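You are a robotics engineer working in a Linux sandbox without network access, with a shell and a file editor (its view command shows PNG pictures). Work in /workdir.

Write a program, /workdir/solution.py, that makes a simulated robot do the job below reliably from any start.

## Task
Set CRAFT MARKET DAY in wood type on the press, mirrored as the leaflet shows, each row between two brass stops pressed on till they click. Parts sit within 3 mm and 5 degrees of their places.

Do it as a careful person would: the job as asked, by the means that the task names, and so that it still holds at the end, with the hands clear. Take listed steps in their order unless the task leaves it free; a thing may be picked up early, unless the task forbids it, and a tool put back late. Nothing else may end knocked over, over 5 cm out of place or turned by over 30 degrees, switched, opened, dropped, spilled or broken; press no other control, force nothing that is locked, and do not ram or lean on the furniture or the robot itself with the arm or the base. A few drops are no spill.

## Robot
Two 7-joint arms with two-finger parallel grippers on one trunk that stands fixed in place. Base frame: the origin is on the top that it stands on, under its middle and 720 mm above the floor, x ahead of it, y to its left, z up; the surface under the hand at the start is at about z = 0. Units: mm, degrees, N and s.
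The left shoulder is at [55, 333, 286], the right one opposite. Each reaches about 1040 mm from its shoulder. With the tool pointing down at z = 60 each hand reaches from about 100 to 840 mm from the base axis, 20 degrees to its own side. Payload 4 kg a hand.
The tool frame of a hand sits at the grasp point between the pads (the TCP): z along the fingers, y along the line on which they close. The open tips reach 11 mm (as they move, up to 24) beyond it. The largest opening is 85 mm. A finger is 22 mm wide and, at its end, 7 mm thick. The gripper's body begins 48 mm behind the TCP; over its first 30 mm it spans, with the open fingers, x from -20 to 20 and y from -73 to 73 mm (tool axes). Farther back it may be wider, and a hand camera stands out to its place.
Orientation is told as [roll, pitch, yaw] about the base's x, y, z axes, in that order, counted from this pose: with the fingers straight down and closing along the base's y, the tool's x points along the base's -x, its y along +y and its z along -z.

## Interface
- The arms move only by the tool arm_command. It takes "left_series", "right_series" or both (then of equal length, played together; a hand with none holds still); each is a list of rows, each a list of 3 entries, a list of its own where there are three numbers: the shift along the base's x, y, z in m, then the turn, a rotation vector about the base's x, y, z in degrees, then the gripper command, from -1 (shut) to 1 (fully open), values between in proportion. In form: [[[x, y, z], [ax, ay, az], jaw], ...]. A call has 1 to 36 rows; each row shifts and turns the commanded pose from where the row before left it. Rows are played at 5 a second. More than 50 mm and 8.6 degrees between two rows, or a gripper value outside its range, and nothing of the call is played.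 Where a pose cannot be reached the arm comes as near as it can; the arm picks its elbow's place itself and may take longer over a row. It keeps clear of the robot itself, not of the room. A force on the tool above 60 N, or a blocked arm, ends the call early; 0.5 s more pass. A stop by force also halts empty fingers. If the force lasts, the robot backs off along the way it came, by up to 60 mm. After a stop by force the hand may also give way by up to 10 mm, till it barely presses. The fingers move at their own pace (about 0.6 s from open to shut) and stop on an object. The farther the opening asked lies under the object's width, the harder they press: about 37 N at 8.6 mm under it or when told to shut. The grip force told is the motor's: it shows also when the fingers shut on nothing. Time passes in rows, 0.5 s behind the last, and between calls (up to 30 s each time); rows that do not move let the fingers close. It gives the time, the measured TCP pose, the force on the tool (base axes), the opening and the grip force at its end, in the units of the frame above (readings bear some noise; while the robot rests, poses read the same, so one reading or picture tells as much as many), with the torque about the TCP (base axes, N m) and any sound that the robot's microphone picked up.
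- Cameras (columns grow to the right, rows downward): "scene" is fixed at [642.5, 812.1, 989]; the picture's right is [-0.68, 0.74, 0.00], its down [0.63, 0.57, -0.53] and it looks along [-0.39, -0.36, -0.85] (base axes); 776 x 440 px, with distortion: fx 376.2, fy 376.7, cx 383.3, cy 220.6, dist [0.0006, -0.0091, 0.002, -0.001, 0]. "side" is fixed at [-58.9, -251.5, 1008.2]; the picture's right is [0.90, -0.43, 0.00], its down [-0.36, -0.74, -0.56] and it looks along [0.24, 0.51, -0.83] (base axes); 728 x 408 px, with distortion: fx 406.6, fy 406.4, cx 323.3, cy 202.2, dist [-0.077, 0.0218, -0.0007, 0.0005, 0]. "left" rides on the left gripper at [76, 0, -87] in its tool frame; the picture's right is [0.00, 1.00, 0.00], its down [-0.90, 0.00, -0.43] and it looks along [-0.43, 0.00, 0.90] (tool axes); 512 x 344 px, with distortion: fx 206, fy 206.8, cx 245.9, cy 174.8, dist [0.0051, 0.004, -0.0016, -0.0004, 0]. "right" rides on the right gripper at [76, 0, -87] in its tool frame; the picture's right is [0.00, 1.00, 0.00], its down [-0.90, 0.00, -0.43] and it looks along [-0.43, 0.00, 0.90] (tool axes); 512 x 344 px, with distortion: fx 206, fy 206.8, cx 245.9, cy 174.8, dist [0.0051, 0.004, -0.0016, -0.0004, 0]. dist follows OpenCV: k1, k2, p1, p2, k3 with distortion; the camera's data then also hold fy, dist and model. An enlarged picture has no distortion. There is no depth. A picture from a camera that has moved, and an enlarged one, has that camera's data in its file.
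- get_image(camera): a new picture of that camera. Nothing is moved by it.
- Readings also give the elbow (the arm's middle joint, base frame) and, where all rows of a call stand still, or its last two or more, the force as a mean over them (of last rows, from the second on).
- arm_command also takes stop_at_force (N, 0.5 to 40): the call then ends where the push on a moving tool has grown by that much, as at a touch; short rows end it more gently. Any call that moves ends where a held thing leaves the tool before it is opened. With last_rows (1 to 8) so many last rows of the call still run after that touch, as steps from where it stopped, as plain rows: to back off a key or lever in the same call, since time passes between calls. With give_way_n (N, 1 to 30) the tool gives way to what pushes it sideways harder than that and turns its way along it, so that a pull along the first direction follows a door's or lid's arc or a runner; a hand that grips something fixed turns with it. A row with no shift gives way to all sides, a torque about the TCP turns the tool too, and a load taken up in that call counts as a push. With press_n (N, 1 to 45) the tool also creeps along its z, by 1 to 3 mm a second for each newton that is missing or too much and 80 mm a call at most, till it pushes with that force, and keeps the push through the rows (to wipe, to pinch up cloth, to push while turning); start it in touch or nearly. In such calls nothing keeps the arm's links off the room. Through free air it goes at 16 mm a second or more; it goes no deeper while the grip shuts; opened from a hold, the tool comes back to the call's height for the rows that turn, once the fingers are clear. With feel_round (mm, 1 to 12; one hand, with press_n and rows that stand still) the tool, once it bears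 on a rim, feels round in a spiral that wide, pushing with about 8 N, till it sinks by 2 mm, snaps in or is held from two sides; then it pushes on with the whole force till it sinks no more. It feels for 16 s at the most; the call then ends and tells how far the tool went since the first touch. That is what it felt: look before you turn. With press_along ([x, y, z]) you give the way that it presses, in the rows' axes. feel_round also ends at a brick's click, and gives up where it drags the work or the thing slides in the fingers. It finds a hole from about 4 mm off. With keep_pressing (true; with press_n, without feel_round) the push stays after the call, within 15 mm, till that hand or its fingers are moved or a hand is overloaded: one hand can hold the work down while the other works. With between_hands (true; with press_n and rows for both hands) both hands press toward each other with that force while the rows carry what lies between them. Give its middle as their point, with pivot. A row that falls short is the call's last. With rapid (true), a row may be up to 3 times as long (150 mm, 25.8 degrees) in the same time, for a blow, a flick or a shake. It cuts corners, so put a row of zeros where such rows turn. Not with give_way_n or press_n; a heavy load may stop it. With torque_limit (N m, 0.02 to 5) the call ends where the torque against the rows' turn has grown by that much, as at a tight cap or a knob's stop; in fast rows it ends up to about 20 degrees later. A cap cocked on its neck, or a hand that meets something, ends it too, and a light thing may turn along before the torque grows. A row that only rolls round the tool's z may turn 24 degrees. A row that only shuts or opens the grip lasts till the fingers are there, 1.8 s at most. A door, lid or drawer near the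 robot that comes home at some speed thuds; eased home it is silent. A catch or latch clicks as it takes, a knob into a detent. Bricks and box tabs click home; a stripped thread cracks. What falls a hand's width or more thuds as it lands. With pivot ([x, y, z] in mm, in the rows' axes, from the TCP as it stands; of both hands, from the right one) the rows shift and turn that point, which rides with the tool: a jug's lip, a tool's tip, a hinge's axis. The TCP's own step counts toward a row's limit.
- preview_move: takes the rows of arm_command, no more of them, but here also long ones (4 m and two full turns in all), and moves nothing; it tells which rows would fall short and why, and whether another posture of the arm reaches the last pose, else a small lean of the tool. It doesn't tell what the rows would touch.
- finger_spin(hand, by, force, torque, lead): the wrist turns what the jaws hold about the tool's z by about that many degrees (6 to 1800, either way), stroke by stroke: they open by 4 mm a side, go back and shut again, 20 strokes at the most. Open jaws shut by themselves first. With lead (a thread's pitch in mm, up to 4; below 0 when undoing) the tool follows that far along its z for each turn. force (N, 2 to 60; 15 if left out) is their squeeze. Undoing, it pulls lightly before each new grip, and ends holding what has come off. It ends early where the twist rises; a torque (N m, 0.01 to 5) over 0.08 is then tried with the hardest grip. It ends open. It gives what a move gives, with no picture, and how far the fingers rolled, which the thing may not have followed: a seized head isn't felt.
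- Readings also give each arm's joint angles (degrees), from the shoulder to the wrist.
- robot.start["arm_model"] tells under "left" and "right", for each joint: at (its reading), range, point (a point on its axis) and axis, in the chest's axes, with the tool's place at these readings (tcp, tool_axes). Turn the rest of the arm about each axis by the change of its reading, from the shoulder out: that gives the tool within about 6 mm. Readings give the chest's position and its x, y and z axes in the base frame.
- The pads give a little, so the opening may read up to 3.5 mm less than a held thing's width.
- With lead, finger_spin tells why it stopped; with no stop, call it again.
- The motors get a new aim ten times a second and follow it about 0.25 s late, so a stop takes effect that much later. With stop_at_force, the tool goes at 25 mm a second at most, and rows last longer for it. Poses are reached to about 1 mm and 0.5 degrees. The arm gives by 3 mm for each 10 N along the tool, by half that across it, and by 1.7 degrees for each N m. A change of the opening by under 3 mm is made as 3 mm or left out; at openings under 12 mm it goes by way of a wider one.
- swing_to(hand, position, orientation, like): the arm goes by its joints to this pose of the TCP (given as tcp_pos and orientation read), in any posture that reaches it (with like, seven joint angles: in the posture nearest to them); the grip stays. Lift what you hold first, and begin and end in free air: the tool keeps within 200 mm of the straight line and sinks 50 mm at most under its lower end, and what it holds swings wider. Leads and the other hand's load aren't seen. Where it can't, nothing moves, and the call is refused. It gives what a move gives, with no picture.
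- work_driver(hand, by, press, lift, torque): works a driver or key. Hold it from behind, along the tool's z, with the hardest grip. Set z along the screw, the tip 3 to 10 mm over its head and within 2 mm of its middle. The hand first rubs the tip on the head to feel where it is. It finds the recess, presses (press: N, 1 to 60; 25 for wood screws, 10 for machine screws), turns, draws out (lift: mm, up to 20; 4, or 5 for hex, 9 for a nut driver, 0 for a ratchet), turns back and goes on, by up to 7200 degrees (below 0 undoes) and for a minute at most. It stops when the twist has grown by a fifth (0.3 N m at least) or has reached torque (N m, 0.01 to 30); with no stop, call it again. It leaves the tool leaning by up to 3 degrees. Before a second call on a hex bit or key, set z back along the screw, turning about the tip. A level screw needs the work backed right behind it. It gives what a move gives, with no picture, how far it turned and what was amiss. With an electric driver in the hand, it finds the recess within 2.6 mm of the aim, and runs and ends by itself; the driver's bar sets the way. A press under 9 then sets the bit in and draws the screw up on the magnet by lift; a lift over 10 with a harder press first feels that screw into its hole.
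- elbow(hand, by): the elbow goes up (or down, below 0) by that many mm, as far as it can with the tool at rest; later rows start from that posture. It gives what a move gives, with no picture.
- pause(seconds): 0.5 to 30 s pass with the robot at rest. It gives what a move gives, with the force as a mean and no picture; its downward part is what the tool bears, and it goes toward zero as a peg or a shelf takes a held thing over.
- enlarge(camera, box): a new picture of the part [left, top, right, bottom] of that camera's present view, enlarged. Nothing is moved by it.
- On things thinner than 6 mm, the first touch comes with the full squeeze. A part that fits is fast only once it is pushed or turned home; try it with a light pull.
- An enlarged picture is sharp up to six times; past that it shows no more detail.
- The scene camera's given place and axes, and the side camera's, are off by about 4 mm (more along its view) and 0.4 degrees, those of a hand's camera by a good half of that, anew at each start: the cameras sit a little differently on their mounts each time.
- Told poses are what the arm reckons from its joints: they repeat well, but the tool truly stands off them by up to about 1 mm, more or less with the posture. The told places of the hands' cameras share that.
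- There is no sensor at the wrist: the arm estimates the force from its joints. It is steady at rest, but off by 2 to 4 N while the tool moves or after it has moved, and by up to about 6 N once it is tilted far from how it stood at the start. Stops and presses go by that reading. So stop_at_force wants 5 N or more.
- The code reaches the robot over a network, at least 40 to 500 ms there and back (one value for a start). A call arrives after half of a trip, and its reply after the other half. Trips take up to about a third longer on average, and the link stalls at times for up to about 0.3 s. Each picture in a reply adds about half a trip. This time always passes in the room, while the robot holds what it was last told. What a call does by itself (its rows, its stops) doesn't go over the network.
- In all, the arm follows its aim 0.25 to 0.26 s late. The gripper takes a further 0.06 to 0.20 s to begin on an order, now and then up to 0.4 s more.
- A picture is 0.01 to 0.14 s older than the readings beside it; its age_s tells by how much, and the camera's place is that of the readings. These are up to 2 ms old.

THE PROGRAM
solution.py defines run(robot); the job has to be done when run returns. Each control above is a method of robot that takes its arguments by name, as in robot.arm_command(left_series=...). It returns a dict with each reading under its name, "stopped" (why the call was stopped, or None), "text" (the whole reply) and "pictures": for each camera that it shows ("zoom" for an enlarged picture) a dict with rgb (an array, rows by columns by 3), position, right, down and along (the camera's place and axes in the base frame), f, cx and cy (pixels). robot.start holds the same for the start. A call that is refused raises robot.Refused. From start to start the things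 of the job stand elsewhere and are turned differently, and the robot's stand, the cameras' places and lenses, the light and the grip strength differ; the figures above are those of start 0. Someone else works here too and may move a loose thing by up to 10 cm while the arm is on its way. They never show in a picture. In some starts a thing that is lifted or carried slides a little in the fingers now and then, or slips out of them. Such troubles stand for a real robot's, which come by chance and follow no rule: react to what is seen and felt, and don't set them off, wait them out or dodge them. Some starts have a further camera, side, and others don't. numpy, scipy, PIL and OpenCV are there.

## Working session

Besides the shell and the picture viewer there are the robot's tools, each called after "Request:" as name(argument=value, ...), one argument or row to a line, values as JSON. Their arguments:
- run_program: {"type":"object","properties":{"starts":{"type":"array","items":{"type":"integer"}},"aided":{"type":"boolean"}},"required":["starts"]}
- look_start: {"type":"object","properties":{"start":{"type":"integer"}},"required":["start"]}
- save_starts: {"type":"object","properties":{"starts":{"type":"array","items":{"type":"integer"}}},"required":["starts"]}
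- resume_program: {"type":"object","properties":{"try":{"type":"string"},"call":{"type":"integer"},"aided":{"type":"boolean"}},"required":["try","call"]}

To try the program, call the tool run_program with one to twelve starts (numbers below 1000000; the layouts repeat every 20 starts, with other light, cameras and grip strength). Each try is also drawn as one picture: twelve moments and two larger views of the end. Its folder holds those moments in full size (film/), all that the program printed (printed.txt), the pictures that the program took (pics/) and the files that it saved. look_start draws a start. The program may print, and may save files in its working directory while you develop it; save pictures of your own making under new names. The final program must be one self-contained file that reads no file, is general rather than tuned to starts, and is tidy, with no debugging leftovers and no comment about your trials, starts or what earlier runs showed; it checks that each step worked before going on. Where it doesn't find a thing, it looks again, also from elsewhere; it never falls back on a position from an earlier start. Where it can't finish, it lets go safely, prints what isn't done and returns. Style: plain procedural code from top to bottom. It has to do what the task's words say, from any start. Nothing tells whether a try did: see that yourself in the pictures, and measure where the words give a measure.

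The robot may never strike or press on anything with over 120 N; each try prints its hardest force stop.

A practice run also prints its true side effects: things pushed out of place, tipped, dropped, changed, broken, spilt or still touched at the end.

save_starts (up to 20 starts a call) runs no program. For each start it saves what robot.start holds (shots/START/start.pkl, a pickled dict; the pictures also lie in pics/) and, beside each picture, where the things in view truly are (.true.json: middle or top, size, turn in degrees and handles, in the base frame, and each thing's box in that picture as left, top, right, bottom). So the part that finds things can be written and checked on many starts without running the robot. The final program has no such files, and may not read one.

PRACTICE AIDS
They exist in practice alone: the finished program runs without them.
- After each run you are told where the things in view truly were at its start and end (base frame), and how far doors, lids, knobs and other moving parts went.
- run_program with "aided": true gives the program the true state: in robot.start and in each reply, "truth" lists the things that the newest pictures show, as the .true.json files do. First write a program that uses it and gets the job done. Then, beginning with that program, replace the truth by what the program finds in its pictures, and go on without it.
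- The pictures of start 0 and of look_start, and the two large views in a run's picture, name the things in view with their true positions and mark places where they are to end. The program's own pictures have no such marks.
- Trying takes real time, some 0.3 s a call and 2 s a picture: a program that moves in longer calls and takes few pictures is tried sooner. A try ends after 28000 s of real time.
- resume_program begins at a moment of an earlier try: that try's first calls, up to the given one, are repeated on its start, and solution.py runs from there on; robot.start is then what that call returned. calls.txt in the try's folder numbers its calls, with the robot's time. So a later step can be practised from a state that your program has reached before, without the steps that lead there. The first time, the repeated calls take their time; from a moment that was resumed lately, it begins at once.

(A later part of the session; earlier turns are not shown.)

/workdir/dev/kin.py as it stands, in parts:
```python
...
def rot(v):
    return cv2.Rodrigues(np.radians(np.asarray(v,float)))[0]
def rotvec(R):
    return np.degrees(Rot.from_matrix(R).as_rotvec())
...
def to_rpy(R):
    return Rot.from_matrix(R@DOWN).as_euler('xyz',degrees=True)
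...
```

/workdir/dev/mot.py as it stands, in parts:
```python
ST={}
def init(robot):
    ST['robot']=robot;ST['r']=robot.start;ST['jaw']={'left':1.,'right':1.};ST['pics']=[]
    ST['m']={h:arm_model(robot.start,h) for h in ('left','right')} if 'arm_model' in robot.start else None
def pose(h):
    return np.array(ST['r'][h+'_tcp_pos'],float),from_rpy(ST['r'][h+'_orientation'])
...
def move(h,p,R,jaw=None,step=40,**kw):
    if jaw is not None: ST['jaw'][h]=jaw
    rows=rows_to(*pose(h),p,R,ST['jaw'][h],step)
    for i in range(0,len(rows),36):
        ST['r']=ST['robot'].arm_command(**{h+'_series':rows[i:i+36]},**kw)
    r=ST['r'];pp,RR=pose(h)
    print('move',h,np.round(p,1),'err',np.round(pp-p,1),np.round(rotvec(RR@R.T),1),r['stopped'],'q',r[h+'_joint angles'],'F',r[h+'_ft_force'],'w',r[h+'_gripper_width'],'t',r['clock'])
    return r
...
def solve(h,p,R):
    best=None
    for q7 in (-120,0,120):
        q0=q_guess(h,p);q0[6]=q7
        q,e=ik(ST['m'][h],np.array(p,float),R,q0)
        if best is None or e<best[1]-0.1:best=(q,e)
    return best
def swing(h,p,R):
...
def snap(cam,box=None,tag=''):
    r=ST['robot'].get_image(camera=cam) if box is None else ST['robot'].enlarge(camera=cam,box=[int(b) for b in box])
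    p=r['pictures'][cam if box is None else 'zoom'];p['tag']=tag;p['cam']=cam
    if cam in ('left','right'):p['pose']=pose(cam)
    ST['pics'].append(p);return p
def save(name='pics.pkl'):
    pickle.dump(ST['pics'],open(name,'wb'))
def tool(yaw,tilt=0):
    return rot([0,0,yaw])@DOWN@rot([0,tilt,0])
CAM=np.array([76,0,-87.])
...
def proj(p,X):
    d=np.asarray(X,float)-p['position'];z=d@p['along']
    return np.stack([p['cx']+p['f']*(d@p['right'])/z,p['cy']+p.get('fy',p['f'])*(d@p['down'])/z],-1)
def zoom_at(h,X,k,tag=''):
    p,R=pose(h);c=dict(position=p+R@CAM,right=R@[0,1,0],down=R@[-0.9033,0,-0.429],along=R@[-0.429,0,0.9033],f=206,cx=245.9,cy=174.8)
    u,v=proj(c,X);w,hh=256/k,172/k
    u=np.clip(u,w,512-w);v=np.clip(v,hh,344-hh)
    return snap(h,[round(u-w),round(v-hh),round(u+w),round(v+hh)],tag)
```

View /workdir/dev/a.png

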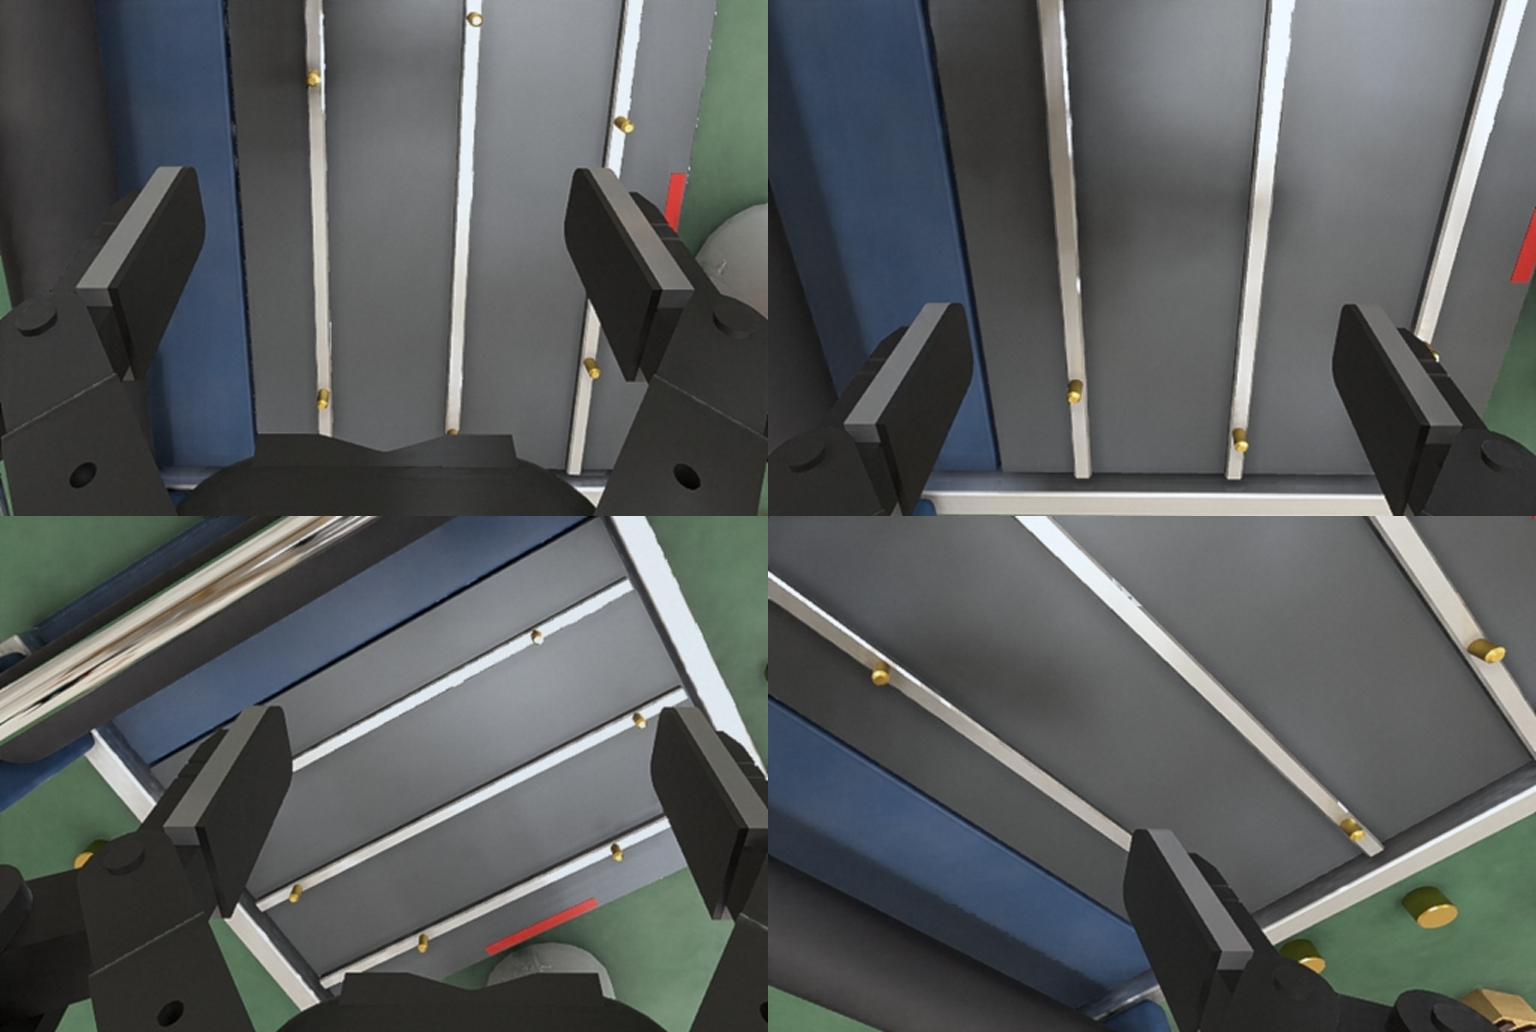

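```bash
cd /workdir; cat > dev/vis.py <<'E'
import numpy as np, cv2, pickle, json
np.set_printoptions(precision=2,suppress=True,linewidth=170)
def project(p,X):
    d=np.asarray(X,float)-p['position'];z=np.maximum(d@p['along'],1e-3)
    x,y=d@p['right']/z,d@p['down']/z
    if p.get('dist') is not None:
        k1,k2,p1,p2,k3=p['dist'];r=x*x+y*y;s=1+k1*r+k2*r*r+k3*r**3
        x,y=x*s+2*p1*x*y+p2*(r+2*x*x),y*s+p1*(r+2*y*y)+2*p2*x*y
    return np.stack([p['cx']+p['f']*x,p['cy']+p.get('fy',p['f'])*y],-1)
def ray(p,uv):
    d=p['along']+p['right']*(uv[0]-p['cx'])/p['f']+p['down']*(uv[1]-p['cy'])/p.get('fy',p['f'])
    return d/np.linalg.norm(d)
def tri(obs):
    A=0;b=0
    for p,uv in obs:
        d=ray(p,uv);M=np.eye(3)-np.outer(d,d);A=A+M;b=b+M@p['position']
    X=np.linalg.solve(A,b)
    return X,[float(np.round(np.linalg.norm(project(p,X)-uv),1)) for p,uv in obs]
def onplane(p,uv,z):
    d=ray(p,uv);return p['position']+d*(z-p['position'][2])/d[2]
def rectify(p,c,yaw,w,h,z,s):
    u,v=np.meshgrid((np.arange(int(w*s))+.5)/s-w/2,h/2-(np.arange(int(h*s))+.5)/s)
    a=np.radians(yaw)
    X=np.stack([c[0]+u*np.cos(a)-v*np.sin(a),c[1]+u*np.sin(a)+v*np.cos(a),u*0+z],-1)
    m=project(p,X).astype(np.float32)
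    return cv2.remap(p['rgb'],m[...,0],m[...,1],cv2.INTER_CUBIC)
def load(run,name):
    import glob
    p=json.load(open(f'{run}/pics/{name}.json'));p={k:(np.array(v) if isinstance(v,list) else v) for k,v in p.items()}
    p['rgb']=cv2.imread(f'{run}/pics/{name}.png')[:,:,::-1].copy();return p
E
cat > dev/t2.py <<'E'
exec(open('dev/vis.py').read())
P=pickle.load(open('runs/005_start5/pics.pkl','rb'))
def o(i,x,y):
    ox,oy={12:(0,0),16:(768,0),18:(0,516),20:(768,516)}[i]
    return P[i],np.array([(x-ox+.5)/1.5-.5,(y-oy+.5)/1.5-.5])
print('CR',tri([o(12,313,78),o(18,537,637),o(20,881,676)]) )
print('CR',tri([o(12,313,78),o(18,537,637)]) )
print('CL',tri([o(12,323,399),o(16,1074,397)]))
print('MR',tri([o(12,475,19),o(18,640,721)]))
print('ML',tri([o(16,1242,445),o(18,294,896),o(20,1357,833)]))
print('DR',tri([o(12,627,126),o(18,617,855)]))
print('DL',tri([o(12,593,372),o(18,423,946),o(20,1493,654)]))
for s in (5,18):
    d=pickle.load(open(f'shots/{s}/start.pkl','rb'))['pictures']
    c=(280,330) if s==5 else (400,0)
    cv2.imwrite(f'dev/r{s}.png',np.hstack([rectify(d[k],c,-90,1100,1100,25,0.7)[:,:,::-1] for k in ('scene','side')]))
cv2.imwrite('dev/a.png',np.vstack([cv2.imread('dev/r5.png'),cv2.imread('dev/r18.png')]))
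E
python3 dev/t2.py
```

```text
CR (array([312.65, 210.49,  32.57]), [0.4, 0.2, 0.2])
CR (array([312.54, 210.55,  32.03]), [0.2, 0.1])
CL (array([316.01, 406.77,  15.73]), [0.5, 0.6])
MR (array([241.25, 183.86,  32.86]), [0.3, 0.3])
ML (array([241.53, 417.06,  33.82]), [0.7, 0.6, 1.3])
DR (array([169.34, 232.91,  33.66]), [0.8, 0.6])
DL (array([170.9 , 367.92,  34.98]), [0.6, 0.9, 2.1])
```

View /workdir/dev/a.png

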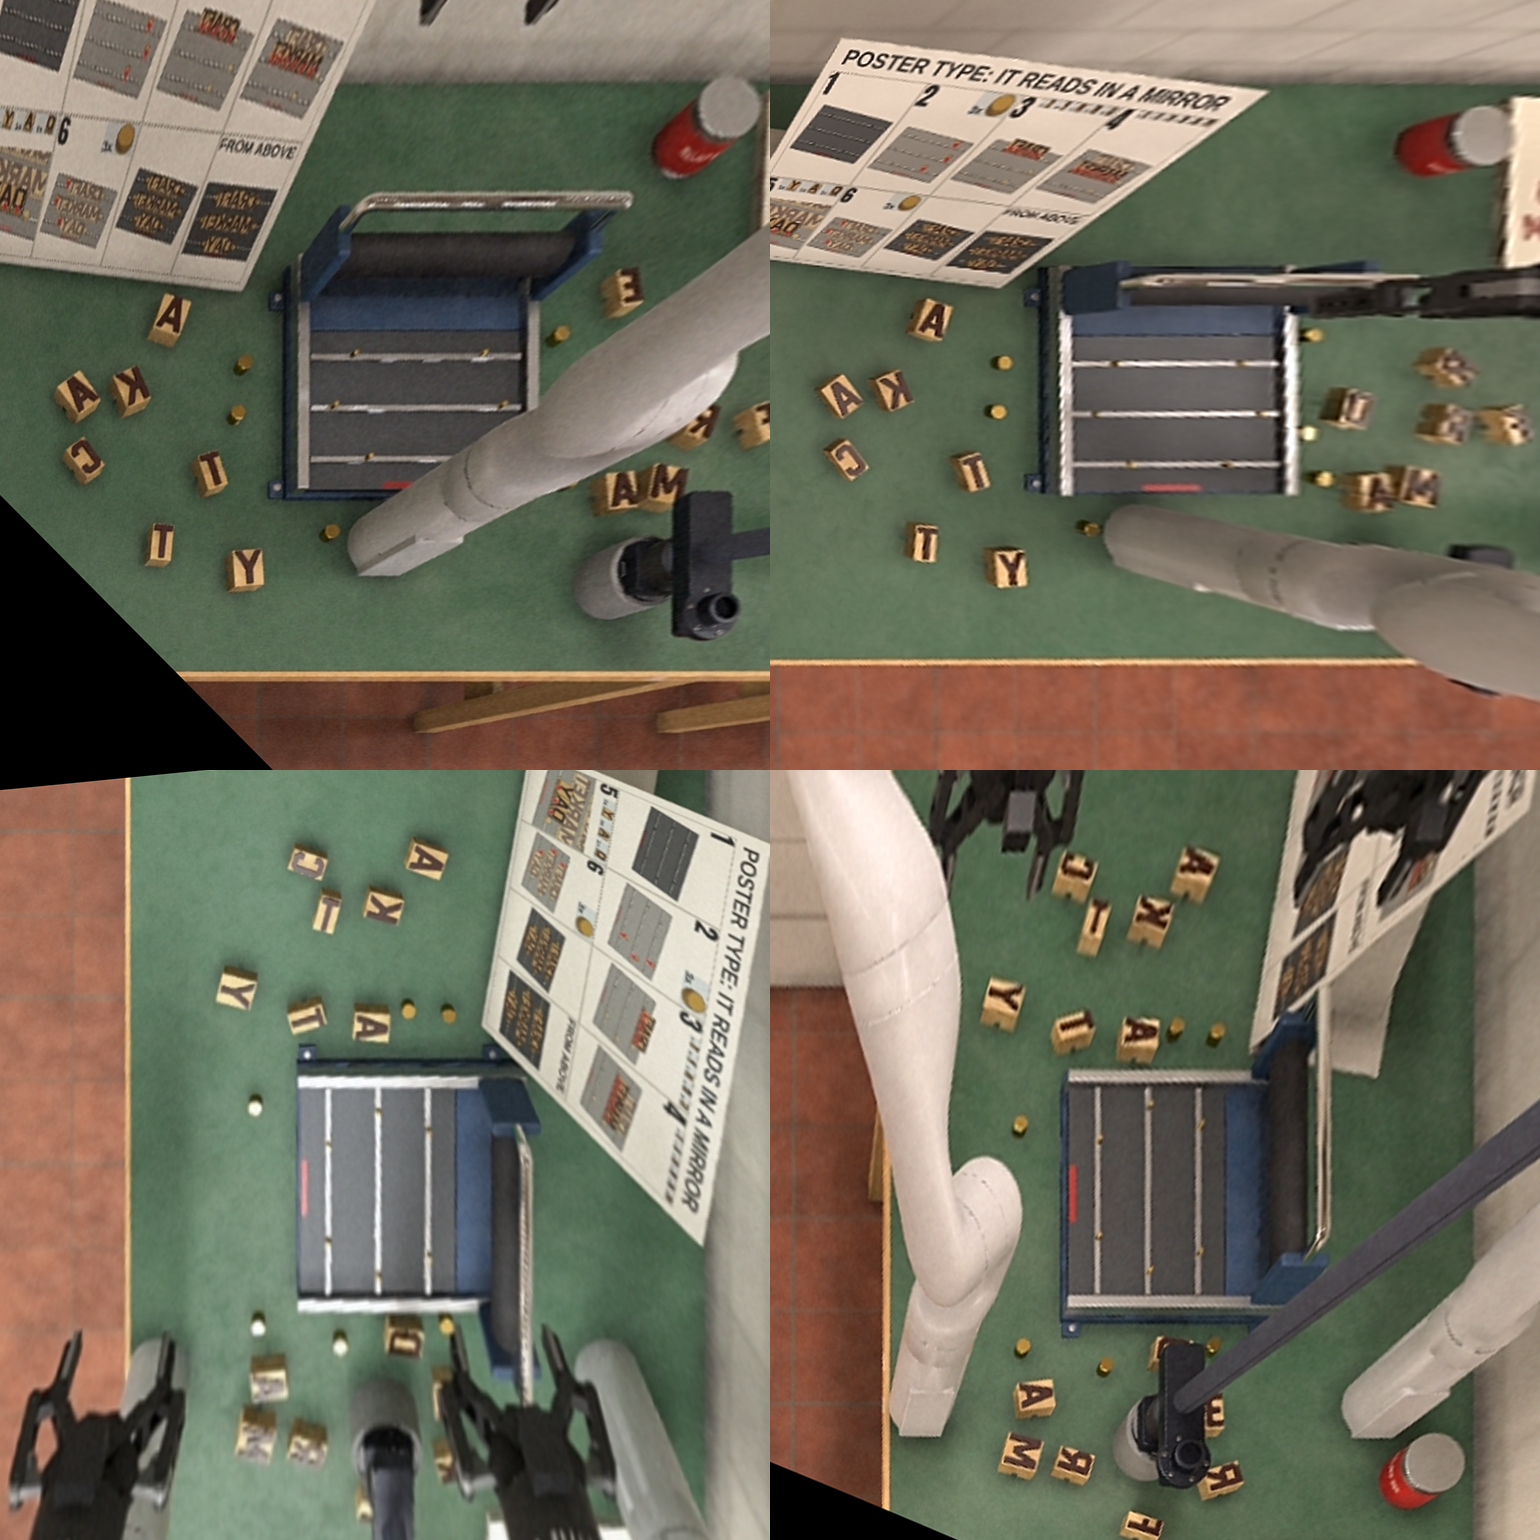

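```bash
cd /workdir; cat > dev/e2.py <<'E'
def run(robot):
    init(robot)
    O=np.array([347,10,0.]);Rp=rot([0,0,-90])
    pins=[(72,-89.5),(0,-116.5),(-72,-67.5),(-72,67.5),(0,116.5),(72,89.5)]
    move('right',[400,-250,330],tool(0))
    h='left'
    swing(h,[380,100,250],tool(-90))
    def look(X,yaw,tilt,dist,k,tag):
        R=tool(yaw,tilt);a=R@np.array([-0.429,0,0.9033]);dn=R@np.array([-0.9033,0,-0.429])
        c=X-dist*(a-0.1*dn)
        move(h,c-R@CAM,R)
        zoom_at(h,X,k,tag)
    for yaw in (-90,-10,-170):
        for i,(x,y) in enumerate(pins):
            look(O+Rp@[x,y,28],yaw,0,200,5.9,f'pin{i}')
        look(O+[0,0,20],yaw,10,330,1.3,'all')
    move(h,[380,100,250],tool(-90))
    look(np.array([633,215,10.]),-20,-25,230,5.9,'yside')
    look(np.array([633,215,10.]),-100,-25,230,5.9,'yside')
    move(h,[500,150,250],tool(-90))
    pp=pose(h)[0]
    for c in ('scene','side'):
        p=robot.start['pictures'][c];u,v=proj(p,pp+[0,0,100])
        snap(c,[max(u-100,0),max(v-70,0),u+100,v+70],'hand')
    move(h,[500,150,250],tool(0))
    for c in ('scene','side'):
        p=robot.start['pictures'][c];u,v=proj(p,pp+[0,0,100])
        snap(c,[max(u-100,0),max(v-70,0),u+100,v+70],'hand')
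    for c in ('scene','side'):
        p=robot.start['pictures'][c];u,v=proj(p,[0,0,80])
        snap(c,[max(u-70,0),max(v-40,0),u+70,v+40],'mast')
        u,v=proj(p,[347,-100,60])
        snap(c,[max(u-140,0),max(v-80,0),u+140,v+80],'carriage')
    save()
E
cat dev/kin.py dev/mot.py dev/e2.py > solution.py
```

```text
(no output)
```

Request:
run_program(
  starts=[18],
)

```text
start 18: the program ran to its end; ended at 65 s after 59 calls; force stops 0; side effects: none; picture: runs/006_start18/film.png
truly, at the start (base frame, mm): wooden letter c middle [817.0, 111.0, 12.0], turned 161.0 degrees; wooden letter r middle [-55.0, -101.0, 12.0], turned -163.0 degrees; wooden letter a middle [582.0, 19.0, 12.0], turned 176.0 degrees; wooden letter f middle [-123.0, 12.0, 12.0], turned 163.0 degrees; wooden letter t middle [745.0, 83.0, 12.0], turned -105.0 degrees; wooden letter m middle [-20.0, 187.0, 12.0], turned 165.0 degrees; wooden letter a middle [821.0, -61.0, 12.0], turned 161.0 degrees; wooden letter r middle [-33.0, 112.0, 12.0], turned 164.0 degrees; wooden letter k middle [753.0, 1.0, 12.0], turned 165.0 degrees; wooden letter e middle [40.0, -87.0, 12.0], turned 93.0 degrees; wooden letter t middle [593.0, 113.0, 12.0], turned -163.0 degrees; wooden letter d middle [126.0, -29.0, 12.0], turned 171.0 degrees; wooden letter a middle [62.0, 167.0, 12.0], turned -172.0 degrees; wooden letter y middle [633.0, 215.0, 12.0], turned 166.0 degrees; brass stop middle [138.0, 184.0, 7.0], turned 143.0 degrees; brass stop middle [140.0, -92.0, 7.0], turned -153.0 degrees
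truly, at the end (base frame, mm): wooden letter c middle [817.0, 111.0, 12.0], turned 161.0 degrees; wooden letter r middle [-55.0, -101.0, 12.0], turned -163.0 degrees; wooden letter a middle [582.0, 19.0, 12.0], turned 176.0 degrees; wooden letter f middle [-123.0, 12.0, 12.0], turned 163.0 degrees; wooden letter t middle [745.0, 83.0, 12.0], turned -105.0 degrees; wooden letter m middle [-20.0, 187.0, 12.0], turned 165.0 degrees; wooden letter a middle [821.0, -61.0, 12.0], turned 161.0 degrees; wooden letter r middle [-33.0, 112.0, 12.0], turned 164.0 degrees; wooden letter k middle [753.0, 1.0, 12.0], turned 165.0 degrees; wooden letter e middle [40.0, -87.0, 12.0], turned 93.0 degrees; wooden letter t middle [593.0, 113.0, 12.0], turned -163.0 degrees; wooden letter d middle [126.0, -29.0, 12.0], turned 171.0 degrees; wooden letter a middle [62.0, 167.0, 12.0], turned -172.0 degrees; wooden letter y middle [633.0, 215.0, 12.0], turned 166.0 degrees; brass stop middle [138.0, 184.0, 7.0], turned 143.0 degrees; brass stop middle [140.0, -92.0, 7.0], turned -153.0 degrees
1, 86.9, 122.9, -51.9, 66.2, -158.4] F [-0.5, -0.3, 0.3] w 85.2 t 31.2
move left [422.6  80.6 130.2] err [ 0.4  0.2 -0.5] [ 0.1 -0.   0.1] None q [78.5, 51.1, 77.3, 104.4, -53.2, 71.2, -155.1] F [-0.5, 1.2, 1.1] w 85.2 t 32.9
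move left [471.6   8.6 130.2] err [-0.5 -0.3  0.3] [0.3 0.  0.2] None q [74.5, 57.2, 74.0, 86.9, -55.3, 78.3, -166.1] F [0.5, 0.9, 0.9] w 85.2 t 34.1
move left [444.6 -63.4 130.2] err [-0.5 -0.8  0.3] [-0.1 -0.3  0.1] None q [79.9, 60.0, 74.8, 80.8, -57.6, 81.4, -175.7] F [-0.7, 2.0, 0.0] w 85.2 t 35.2
move left [350.8   9.3 248. ] err [-0.1  1.   0.3] [-0.3 -0.  -0.1] None q [86.2, 45.1, 81.9, 87.1, -43.9, 96.2, -173.7] F [0.7, 1.0, -0.7] w 85.2 t 37.1
move left [249.4 -63.4 130.2] err [-0.8 -0.5 -0.1] [ 0.1 -0.1  0. ] None q [90.3, 32.9, 38.3, 104.4, -25.2, 51.5, -50.4] F [0.0, 1.0, 0.5] w 85.2 t 41.8
move left [222.4   8.6 130.2] err [0.1 0.4 0.6] [-0.3 -0.2  0.2] None q [93.9, 24.6, 41.2, 118.9, -23.3, 44.2, -48.5] F [-1.0, 0.0, -0.3] w 85.2 t 42.9
move left [271.4  80.6 130.2] err [-0.3 -0.5 -0.4] [-0.2 -0.   0.2] None q [82.0, 21.1, 41.7, 124.5, -21.5, 41.4, -36.0] F [-0.7, 0.8, 0.6] w 85.2 t 44.2
move left [406.4  80.6 130.2] err [ 0.9 -0.1 -0.4] [ 0.4  0.3 -0.3] None q [62.3, 32.3, 39.1, 105.8, -25.3, 51.4, -21.0] F [-1.2, 0.3, 1.4] w 85.2 t 45.7
move left [455.4   8.6 130.2] err [-0.5 -0.4  0.2] [0.1 0.  0.1] None q [61.9, 41.0, 38.4, 89.3, -28.0, 59.8, -26.1] F [-0.4, 0.6, 0.3] w 85.2 t 47.0
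move left [428.4 -63.4 130.2] err [ 0.1  0.  -0.5] [ 0.1 -0.1  0.2] None q [67.7, 44.0, 37.4, 82.7, -28.2, 62.7, -35.3] F [0.2, 1.1, 0.3] w 85.2 t 48.0
move left [343.2   9.3 248. ] err [-0.6  0.5  1. ] [-0.4  0.  -0.4] None q [92.3, 20.2, 50.7, 100.9, -8.9, 60.0, -49.9] F [-1.8, 1.2, -0.1] w 85.2 t 49.8
move left [380 100 250] err [ 0.3 -0.7  0.2] [0.3 0.2 0.1] None q [84.7, 26.1, 70.8, 101.1, -25.7, 71.9, -97.3] F [-1.2, -1.2, -0.5] w 85.2 t 52.6
move left [579.5 234.5 127.6] err [-0.3 -0.5 -0.1] [-0.2 -0.2 -0.1] None q [47.4, 41.2, 61.3, 114.2, -77.7, 44.2, -100.3] F [-0.2, 1.6, 1.7] w 85.2 t 56.0
move left [642.9 271.1 127.6] err [ 0.1 -0.1 -0.3] [-0.  -0.3  0. ] None q [12.4, 56.0, 42.8, 66.8, -56.1, 86.7, -46.8] F [-1.6, -0.3, 0.2] w 85.2 t 58.8
move left [500 150 250] err [ 0.8 -0.1 -0.9] [0.2 0.2 0. ] None q [59.9, 36.4, 65.4, 85.7, -33.1, 79.4, -82.6] F [0.1, 1.3, 1.3] w 85.2 t 61.5
move left [500 150 250] err [-0.3  0.7  0.2] [ 0.3 -0.2  0.1] None q [65.6, 47.8, 87.0, 86.5, -47.5, 89.8, -160.3] F [-0.5, 1.6, 1.2] w 85.2 t 64.7
```

```bash
cd /workdir; python3 -c "
import pickle,cv2,numpy as np
P=pickle.load(open('runs/006_start18/pics.pkl','rb'))
print([p['tag'] for p in P])
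a=[cv2.resize(P[i]['rgb'][:,:,::-1],(512,344)) for i in (0,8,16,21,22,6)]+[cv2.resize(P[i]['rgb'][:,:,::-1],(512,300)) for i in (23,24,25,26,27,29)]
cv2.imwrite('dev/a.png',np.vstack([np.hstack(a[i:i+3]) for i in (0,3,6,9)]))
"
```

```text
['pin0', 'pin1', 'pin2', 'pin3', 'pin4', 'pin5', 'all', 'pin0', 'pin1', 'pin2', 'pin3', 'pin4', 'pin5', 'all', 'pin0', 'pin1', 'pin2', 'pin3', 'pin4', 'pin5', 'all', 'yside', 'yside', 'hand', 'hand', 'hand', 'hand', 'mast', 'carriage', 'mast', 'carriage']
```

View /workdir/dev/a.png

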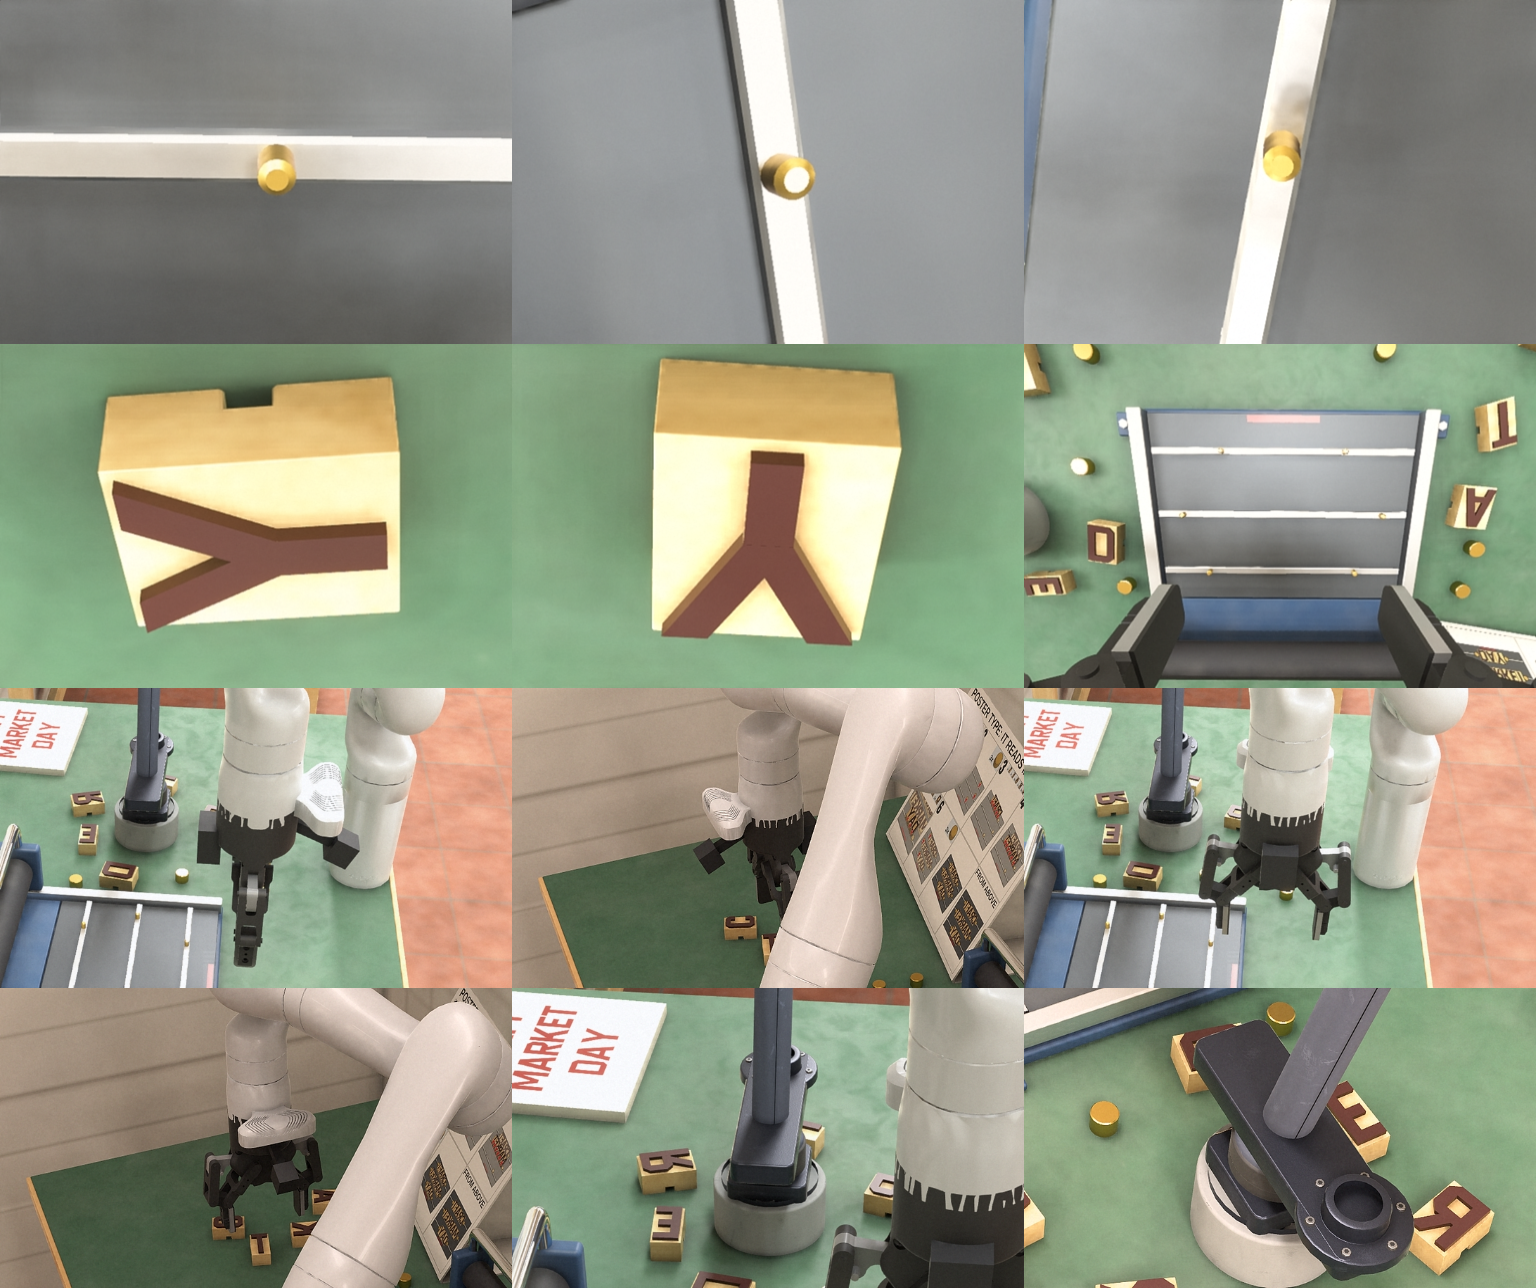

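```bash
cd /workdir; cat > dev/t3.py <<'E'
exec(open('dev/vis.py').read());exec(open('dev/kin.py').read())
from scipy.optimize import least_squares
P=pickle.load(open('runs/006_start18/pics.pkl','rb'))
def cam(p,c):
    tp,R=p['pose'];q=dict(p);D=R@rot(c[3:6])@R.T
    q['position']=p['position']+R@c[:3]
    for k in('right','down','along'):q[k]=D@p[k]
    return q
ang=np.radians(np.arange(0,360,15));N=np.stack([np.cos(ang),np.sin(ang)],1)
a2=np.radians(np.arange(0,360,4));C=np.stack([np.cos(a2),np.sin(a2),0*a2],1)
obs=[]
for k,p in enumerate(P):
    if not p['tag'].startswith('pin'):continue
    im=cv2.GaussianBlur(cv2.resize(p['rgb'],None,fx=4,fy=4,interpolation=cv2.INTER_CUBIC).astype(np.float32),(0,0),2)
    y=(im[...,0]-im[...,2])/(im[...,0]+im[...,2]+20)
    m=(y>0.2).astype(np.uint8);n,l,s,c=cv2.connectedComponentsWithStats(m)
    j=1+np.argmax(s[1:,4]-5*np.linalg.norm(c[1:]-[1024,690],axis=1));pts=(np.argwhere(l==j)[:,::-1]+.5)/4-.5
    obs.append((p,int(p['tag'][3]),(pts@N.T).max(0)))
def res(v):
    c=v[:6];O=np.r_[v[6:8],0];Rp=rot([0,0,v[8]]);pitch,h0,h1,h2,zb,zt,r,ch=v[9:17]
    pins=[(pitch,-h0),(0,-h1),(-pitch,-h2),(-pitch,h2),(0,h1),(pitch,h0)]
    S=np.vstack([C*r+[0,0,zb],C*r+[0,0,zt-ch],C*(r-ch)+[0,0,zt]])
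    out=[]
    for k,(p,i,sup) in enumerate(obs):
        uv=project(cam(p,c),O+Rp@[*pins[i],0]+S+v[17+3*k:20+3*k])
        out.append((uv@N.T).max(0)-sup)
    return np.concatenate(out+[c[:3]/2,c[3:]/.25,[(ch-1)/.1],v[17:]/0.15])
v=np.r_[np.zeros(6),347,10,-90,72,89.5,116.5,67.5,24,33,3,1,np.zeros(3*len(obs))]
s=least_squares(res,v,loss='soft_l1');print(s.x[:6],s.x[6:9],s.x[9:17]);print(s.x[17:].reshape(-1,3).T,np.std(s.fun))
# picture pose vs tool pose
for p in P[:3]:
    tp,R=p['pose'];print(R.T@(p['position']-tp),R.T@p['along'],R.T@p['right'])
pickle.dump(s.x,open('dev/ba18.pkl','wb'))
v=s.x
# letter Y side views
for i in (21,22):
    cv2.imwrite(f'dev/y{i}.png',cv2.resize(P[i]['rgb'][:,:,::-1],None,fx=1.5,fy=1.5,interpolation=cv2.INTER_CUBIC))
# bar profile
for i in (0,8,16,1,9,17):
    p=cam(P[i],v[:6]);k=int(P[i]['tag'][3]);pins=[(72,-89.5),(0,-116.5),(-72,-67.5),(-72,67.5),(0,116.5),(72,89.5)]
    Rp=rot([0,0,v[8]]);c=np.r_[v[6:8],0]+Rp@[pins[k][0],pins[k][1]+14,0]
    im=rectify(p,c,v[8],16,6,v[13],4).mean(0).mean(1)
    print(i,Rp.T@(p['position']-c),im.astype(int))
E
python3 dev/t3.py
```

```text
[-56.06  -0.06  82.28  -0.11   0.03  -0.09] [348.3    9.46 -90.05] [ 72.31  89.22 116.14  67.65 102.68 104.69   0.51   0.74]
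[[ -0.67  -0.05  -0.16   0.16  -0.19  -0.28   4.32  25.56   0.97  -0.19  -0.01  -0.35  -0.79  -0.14   0.15   2.4    0.23   0.23]
 [  0.31  -0.13  -0.15  -0.18   0.36  -0.02   3.51 -53.23   4.83   0.06   0.13  -0.11  -0.08  -0.02  -0.95   3.62   0.08  -0.19]
 [ -0.16   0.53   0.    -0.05  -0.84  -0.22   5.59   4.12   6.89  -0.35  -0.14   0.03  -0.01   0.16   0.03  13.95  -0.11  -0.28]] 18.847295953993573
[ 75.26   0.68 -87.  ] [-0.43 -0.    0.9 ] [0. 1. 0.]
[ 74.59   0.92 -87.19] [-0.43  0.    0.9 ] [0. 1. 0.]
[ 75.06   0.45 -86.77] [-0.43  0.    0.9 ] [ 0.  1. -0.]
0 [-11.15 -15.19 134.63] [0 0 0 0 0 0 0 0 0 0 0 0 0 0 0 0 0 0 0 0 0 0 0 0 0 0 0 0 0 0 0 0 0 0 0 0 0 0 0 0 0 0 0 0 0 0 0 0 0 0 0 0 0 0 0 0 0 0 0 0 0 0 0 0]
8 [ 62.17   5.74 142.63] [0 0 0 0 0 0 0 0 0 0 0 0 0 0 0 0 0 0 0 0 0 0 0 0 0 0 0 0 0 0 0 0 0 0 0 0 0 0 0 0 0 0 0 0 0 0 0 0 0 0 0 0 0 0 0 0 0 0 0 0 0 0 0 0]
16 [ -1.45  -3.39 134.82] [0 0 0 0 0 0 0 0 0 0 0 0 0 0 0 0 0 0 0 0 0 0 0 0 0 0 0 0 0 0 0 0 0 0 0 0 0 0 0 0 0 0 0 0 0 0 0 0 0 0 0 0 0 0 0 0 0 0 0 0 0 0 0 0]
1 [-11.53 -14.11 135.71] [0 0 0 0 0 0 0 0 0 0 0 0 0 0 0 0 0 0 0 0 0 0 0 0 0 0 0 0 0 0 0 0 0 0 0 0 0 0 0 0 0 0 0 0 0 0 0 0 0 0 0 0 0 0 0 0 0 0 0 0 0 0 0 0]
9 [ -1.98 -26.11 135.03] [0 0 0 0 0 0 0 0 0 0 0 0 0 0 0 0 0 0 0 0 0 0 0 0 0 0 0 0 0 0 0 0 0 0 0 0 0 0 0 0 0 0 0 0 0 0 0 0 0 0 0 0 0 0 0 0 0 0 0 0 0 0 0 0]
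17 [ -1.84  -2.6  134.52] [0 0 0 0 0 0 0 0 0 0 0 0 0 0 0 0 0 0 0 0 0 0 0 0 0 0 0 0 0 0 0 0 0 0 0 0 0 0 0 0 0 0 0 0 0 0 0 0 0 0 0 0 0 0 0 0 0 0 0 0 0 0 0 0]
```

```bash
cd /workdir; python3 - <<'E'
s=open('dev/t3.py').read()
s=s.replace("j=1+np.argmax(s[1:,4]-5*np.linalg.norm(c[1:]-[1024,690],axis=1))","j=1+np.argmax(np.minimum(s[1:,4],8000)-15*np.linalg.norm(c[1:]-[1024,690],axis=1));print(k,s[j,2:],c[j])")
s=s.replace("def cam(p,c):\n    tp,R=p['pose'];","MOUNT=np.array([[0,1,0],[-0.9033,0,-0.429],[-0.429,0,0.9033]])\ndef cam(p,c):\n    R=np.stack([p['right'],p['down'],p['along']],1)@MOUNT;")
open('dev/t3.py','w').write(s)
E
python3 dev/t3.py
```

```text
0 [  156   201 20997] [1109.99  688.6 ]
1 [  157   205 22680] [1095.1   679.99]
2 [  157   204 21376] [1082.2   679.72]
3 [  155   202 24740] [1133.12  670.22]
4 [  155   203 25024] [1123.68  672.99]
5 [  155   199 21338] [1106.69  687.  ]
7 [  148   191 21486] [1057.84  732.9 ]
8 [  218   171 19635] [1093.56  704.16]
9 [  150   206 23968] [1052.28  732.28]
10 [  149   202 21214] [1048.03  776.55]
11 [  149   202 21279] [1059.59  755.39]
12 [  150   204 23454] [1053.71  764.15]
14 [  153   201 25063] [1049.88  622.24]
15 [  150   202 24919] [1050.6   623.56]
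16 [  150   206 25622] [1032.63  626.47]
17 [  151   205 25444] [1051.7   579.34]
18 [  151   202 24948] [1058.    592.59]
19 [  150   201 24584] [1041.78  589.  ]
[-1.82 -0.81  0.03  0.03  0.02 -0.35] [350.57   9.35 -90.06] [ 72.16  89.7  117.18  68.46  29.25  37.74   2.95   1.  ]
[[-0.3  -0.01 -0.15 -0.03 -0.06 -0.26  0.06  0.05 -0.05 -0.12  0.1   0.07 -0.03  0.13  0.28  0.14  0.18 -0.05]
 [-0.06 -0.77 -0.11 -0.03  0.46 -0.46  0.2   0.04  0.11 -0.01  0.15  0.02  0.08 -0.   -0.01 -0.1   0.25 -0.5 ]
 [ 0.02  0.08  0.04  0.   -0.07  0.04  0.    0.    0.   -0.04  0.02  0.02  0.   -0.03 -0.02 -0.02 -0.06  0.01]] 0.7424557030746365
[ 75.26   0.68 -87.  ] [-0.43 -0.    0.9 ] [0. 1. 0.]
[ 74.59   0.92 -87.19] [-0.43  0.    0.9 ] [0. 1. 0.]
[ 75.06   0.45 -86.77] [-0.43  0.    0.9 ] [ 0.  1. -0.]
0 [-65.03 -19.06 217.16] [142 142 143 143 143 142 143 144 146 147 147 147 148 147 161 246 250 250 250 250 240 232 231 230 229 228 227 225 224 223 223 223 223 223 223 223 222 222 223 223 223 223
 223 230 176 116 119 110 109 110 110 111 111 111 111 112 111 112 111 111 111 111 110 111]
8 [ 48.46 -48.28 225.35] [155 155 155 155 155 155 155 155 155 156 157 156 156 157 158 158 160 184 183 190 248 252 252 252 252 252 252 252 252 251 252 252 251 252 252 252 252 252 252 252 252 252
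 252 249 169 128 129 127 127  75  61  60  78 104 115 131 141 147 149 149 149 149 149 149]
16 [-12.21  47.51 217.07] [148 148 147 147 148 148 147 147 147 147 147 147 148 142 206 254 252 251 251 252 253 252 252 251 251 251 250 249 249 248 247 246 245 244 242 242 241 240 239 239 238 240
 229 138 131 135 123 103 107 109 111 112 112 112 111 111 111 110 110 109 109 109 108 108]
1 [-66.71 -16.94 217.39] [131 130 130 131 132 133 131 131 133 135 136 137 125 126 126 122 148 248 249 249 249 249 244 233 233 232 232 232 232 231 231 231 231 231 231 231 230 230 230 230 230 229
 229 229 229 236 196  88  84 103 111 111 111 112 112 112 111 110 111 110 110 109 109 109]
9 [-10.51 -81.39 217.65] [143 143 144 144 144 144 144 144 144 144 144 145 141 169 224 223 223 229 253 254 254 254 254 254 254 254 254 254 254 254 254 254 254 254 254 254 254 254 254 254 254 253
 166 127 133 130 122 124 125 126 126 126 125 125 124 124 124 124 123 123 123 123 123 123]
17 [-11.36  48.81 216.58] [135 136 135 135 135 135 135 135 135 136 135 136 135 135 135 231 240 240 240 245 248 248 248 247 246 245 244 242 241 239 238 238 237 237 236 235 234 234 232 231 231 229
 236 174 120 125 125  97  95  98 100 102 103 103 103 102 102 101 101 101 100 100 100 100]
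```

```bash
cd /workdir; cat >> dev/mot.py <<'E'
import builtins
def print(*a):
    with open('log.txt','a') as f: builtins.print(*a,file=f)
MOUNT=np.array([[0,1,0],[-0.9033,0,-0.429],[-0.429,0,0.9033]])
def cam_tool(p):
    R=np.stack([p['right'],p['down'],p['along']],1)@MOUNT
    return p['position']-R@CAM,R
def hold(h,jaw,n=4,**kw):
    ST['jaw'][h]=jaw;ST['r']=r=ST['robot'].arm_command(**{h+'_series':[[[0,0,0],[0,0,0],jaw]]*n},**kw)
    print('hold',r[h+'_tcp_pos'],r[h+'_gripper_width'],r[h+'_grasp_force'],r[h+'_ft_force'],r['stopped'],r['clock']);return r
def jaw(w): return w/42.5-1
E
cat > dev/e3.py <<'E'
def run(robot):
    init(robot)
    O=np.array([349.5,9.4,0.]);Rp=rot([0,0,-90])
    move('right',[400,-250,330],tool(0))
    h='left'
    swing(h,[380,100,250],tool(-90))
    def look(X,yaw,tilt,dist,k,tag):
        R=tool(yaw,tilt);a=R@np.array([-0.429,0,0.9033]);dn=R@np.array([-0.9033,0,-0.429])
        c=X-dist*(a-0.25*dn)
        move(h,c-R@CAM,R)
        p=zoom_at(h,X,k,tag)
        t,RR=cam_tool(p);print('  pic',np.round(t-(c-R@CAM),2),np.round(rotvec(RR@R.T),2))
    look(O+[0,0,30],-90,10,240,1.9,'all')
    for i in range(3):
        ST['r']=robot.pause(seconds=0.5);print(pose(h)[0],ST['r'][h+'_orientation'])
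        p=snap(h,[200,100,300,160],'x');t,RR=cam_tool(p);print('  pic',np.round(t,2),np.round(to_rpy(RR),2));ST['pics'].pop()
    for yaw,tilt,d in ((-90,-25,260),(-90,35,280),(-130,-20,280),(-180,-25,300),(-180,30,330),(-45,-20,300),(-10,-20,300),(-90,5,330)):
        look(O+[0,0,30],yaw,tilt,d,1.9,'all')
    # touch table and bed
    hold(h,-1)
    for xy in ([350,200],[350,45]):
        move(h,[*xy,80],tool(-90))
        r=move(h,[*xy,0],tool(-90),stop_at_force=6);print(r['text'])
        hold(h,-1)
        move(h,[*xy,80],tool(-90))
    # letter Y
    R=tool(166+90+90)
    move(h,[633,215,120],R,jaw(70))
    move(h,[633,215,26],R);snap(h,[128,130,384,302],'open')
    r=hold(h,-1);print(r['text']);snap(h,[128,130,384,302],'shut')
    move(h,[633,215,80],R);snap(h,[170,180,322,282],'held')
    R=tool(-180)
    move(h,O+Rp@[-72,37.5,80],R)
    move(h,O+Rp@[-72,37.5,68],R);snap(h,[128,110,384,282],'over')
    r=move(h,O+Rp@[-72,37.5,40],R,stop_at_force=6);print(r['text']);hold(h,-1);snap(h,[128,110,384,282],'down')
    hold(h,jaw(62));snap(h,[128,110,384,282],'rel')
    move(h,O+Rp@[-72,37.5,120],R);snap(h,[128,60,384,232],'after')
    save()
    # stop
    R=tool(-90)
    move(h,[138,184,150],R,jaw(45))
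    move(h,[250,100,250],R)
    # room
    for yaw in (-90,-45):
        move(h,[380,100,380],tool(yaw,-60));snap(h,tag='room')
    move(h,[500,100,480],tool(-90,-60));snap(h,tag='room')
    move(h,[380,100,380],tool(-90,0))
    save()
E
cat dev/kin.py dev/mot.py dev/e3.py > solution.py
```

```text
(no output)
```

Request:
run_program(
  starts=[18],
)

```text
start 18: the program ran to its end; ended at 95 s after 61 calls; force stops 0; side effects: none; picture: runs/007_start18/film.png
truly, at the start (base frame, mm): wooden letter c middle [817.0, 111.0, 12.0], turned 161.0 degrees; wooden letter r middle [-55.0, -101.0, 12.0], turned -163.0 degrees; wooden letter a middle [582.0, 19.0, 12.0], turned 176.0 degrees; wooden letter f middle [-123.0, 12.0, 12.0], turned 163.0 degrees; wooden letter t middle [745.0, 83.0, 12.0], turned -105.0 degrees; wooden letter m middle [-20.0, 187.0, 12.0], turned 165.0 degrees; wooden letter a middle [821.0, -61.0, 12.0], turned 161.0 degrees; wooden letter r middle [-33.0, 112.0, 12.0], turned 164.0 degrees; wooden letter k middle [753.0, 1.0, 12.0], turned 165.0 degrees; wooden letter e middle [40.0, -87.0, 12.0], turned 93.0 degrees; wooden letter t middle [593.0, 113.0, 12.0], turned -163.0 degrees; wooden letter d middle [126.0, -29.0, 12.0], turned 171.0 degrees; wooden letter a middle [62.0, 167.0, 12.0], turned -172.0 degrees; wooden letter y middle [633.0, 215.0, 12.0], turned 166.0 degrees; brass stop middle [138.0, 184.0, 7.0], turned 143.0 degrees; brass stop middle [140.0, -92.0, 7.0], turned -153.0 degrees
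truly, at the end (base frame, mm): wooden letter c middle [817.0, 111.0, 12.0], turned 161.0 degrees; wooden letter r middle [-55.0, -101.0, 12.0], turned -163.0 degrees; wooden letter a middle [582.0, 19.0, 12.0], turned 176.0 degrees; wooden letter f middle [-123.0, 12.0, 12.0], turned 163.0 degrees; wooden letter t middle [745.0, 83.0, 12.0], turned -105.0 degrees; wooden letter m middle [-20.0, 187.0, 12.0], turned 165.0 degrees; wooden letter a middle [821.0, -61.0, 12.0], turned 161.0 degrees; wooden letter r middle [-33.0, 112.0, 12.0], turned 164.0 degrees; wooden letter k middle [753.0, 1.0, 12.0], turned 165.0 degrees; wooden letter e middle [40.0, -87.0, 12.0], turned 93.0 degrees; wooden letter t middle [593.0, 113.0, 12.0], turned -163.0 degrees; wooden letter d middle [126.0, -29.0, 12.0], turned 171.0 degrees; wooden letter a middle [62.0, 167.0, 12.0], turned -172.0 degrees; wooden letter y middle [388.0, 82.0, 32.0], turned 0.0 degrees; brass stop middle [138.0, 184.0, 7.0], turned 143.0 degrees; brass stop middle [140.0, -92.0, 7.0], turned -153.0 degrees
```

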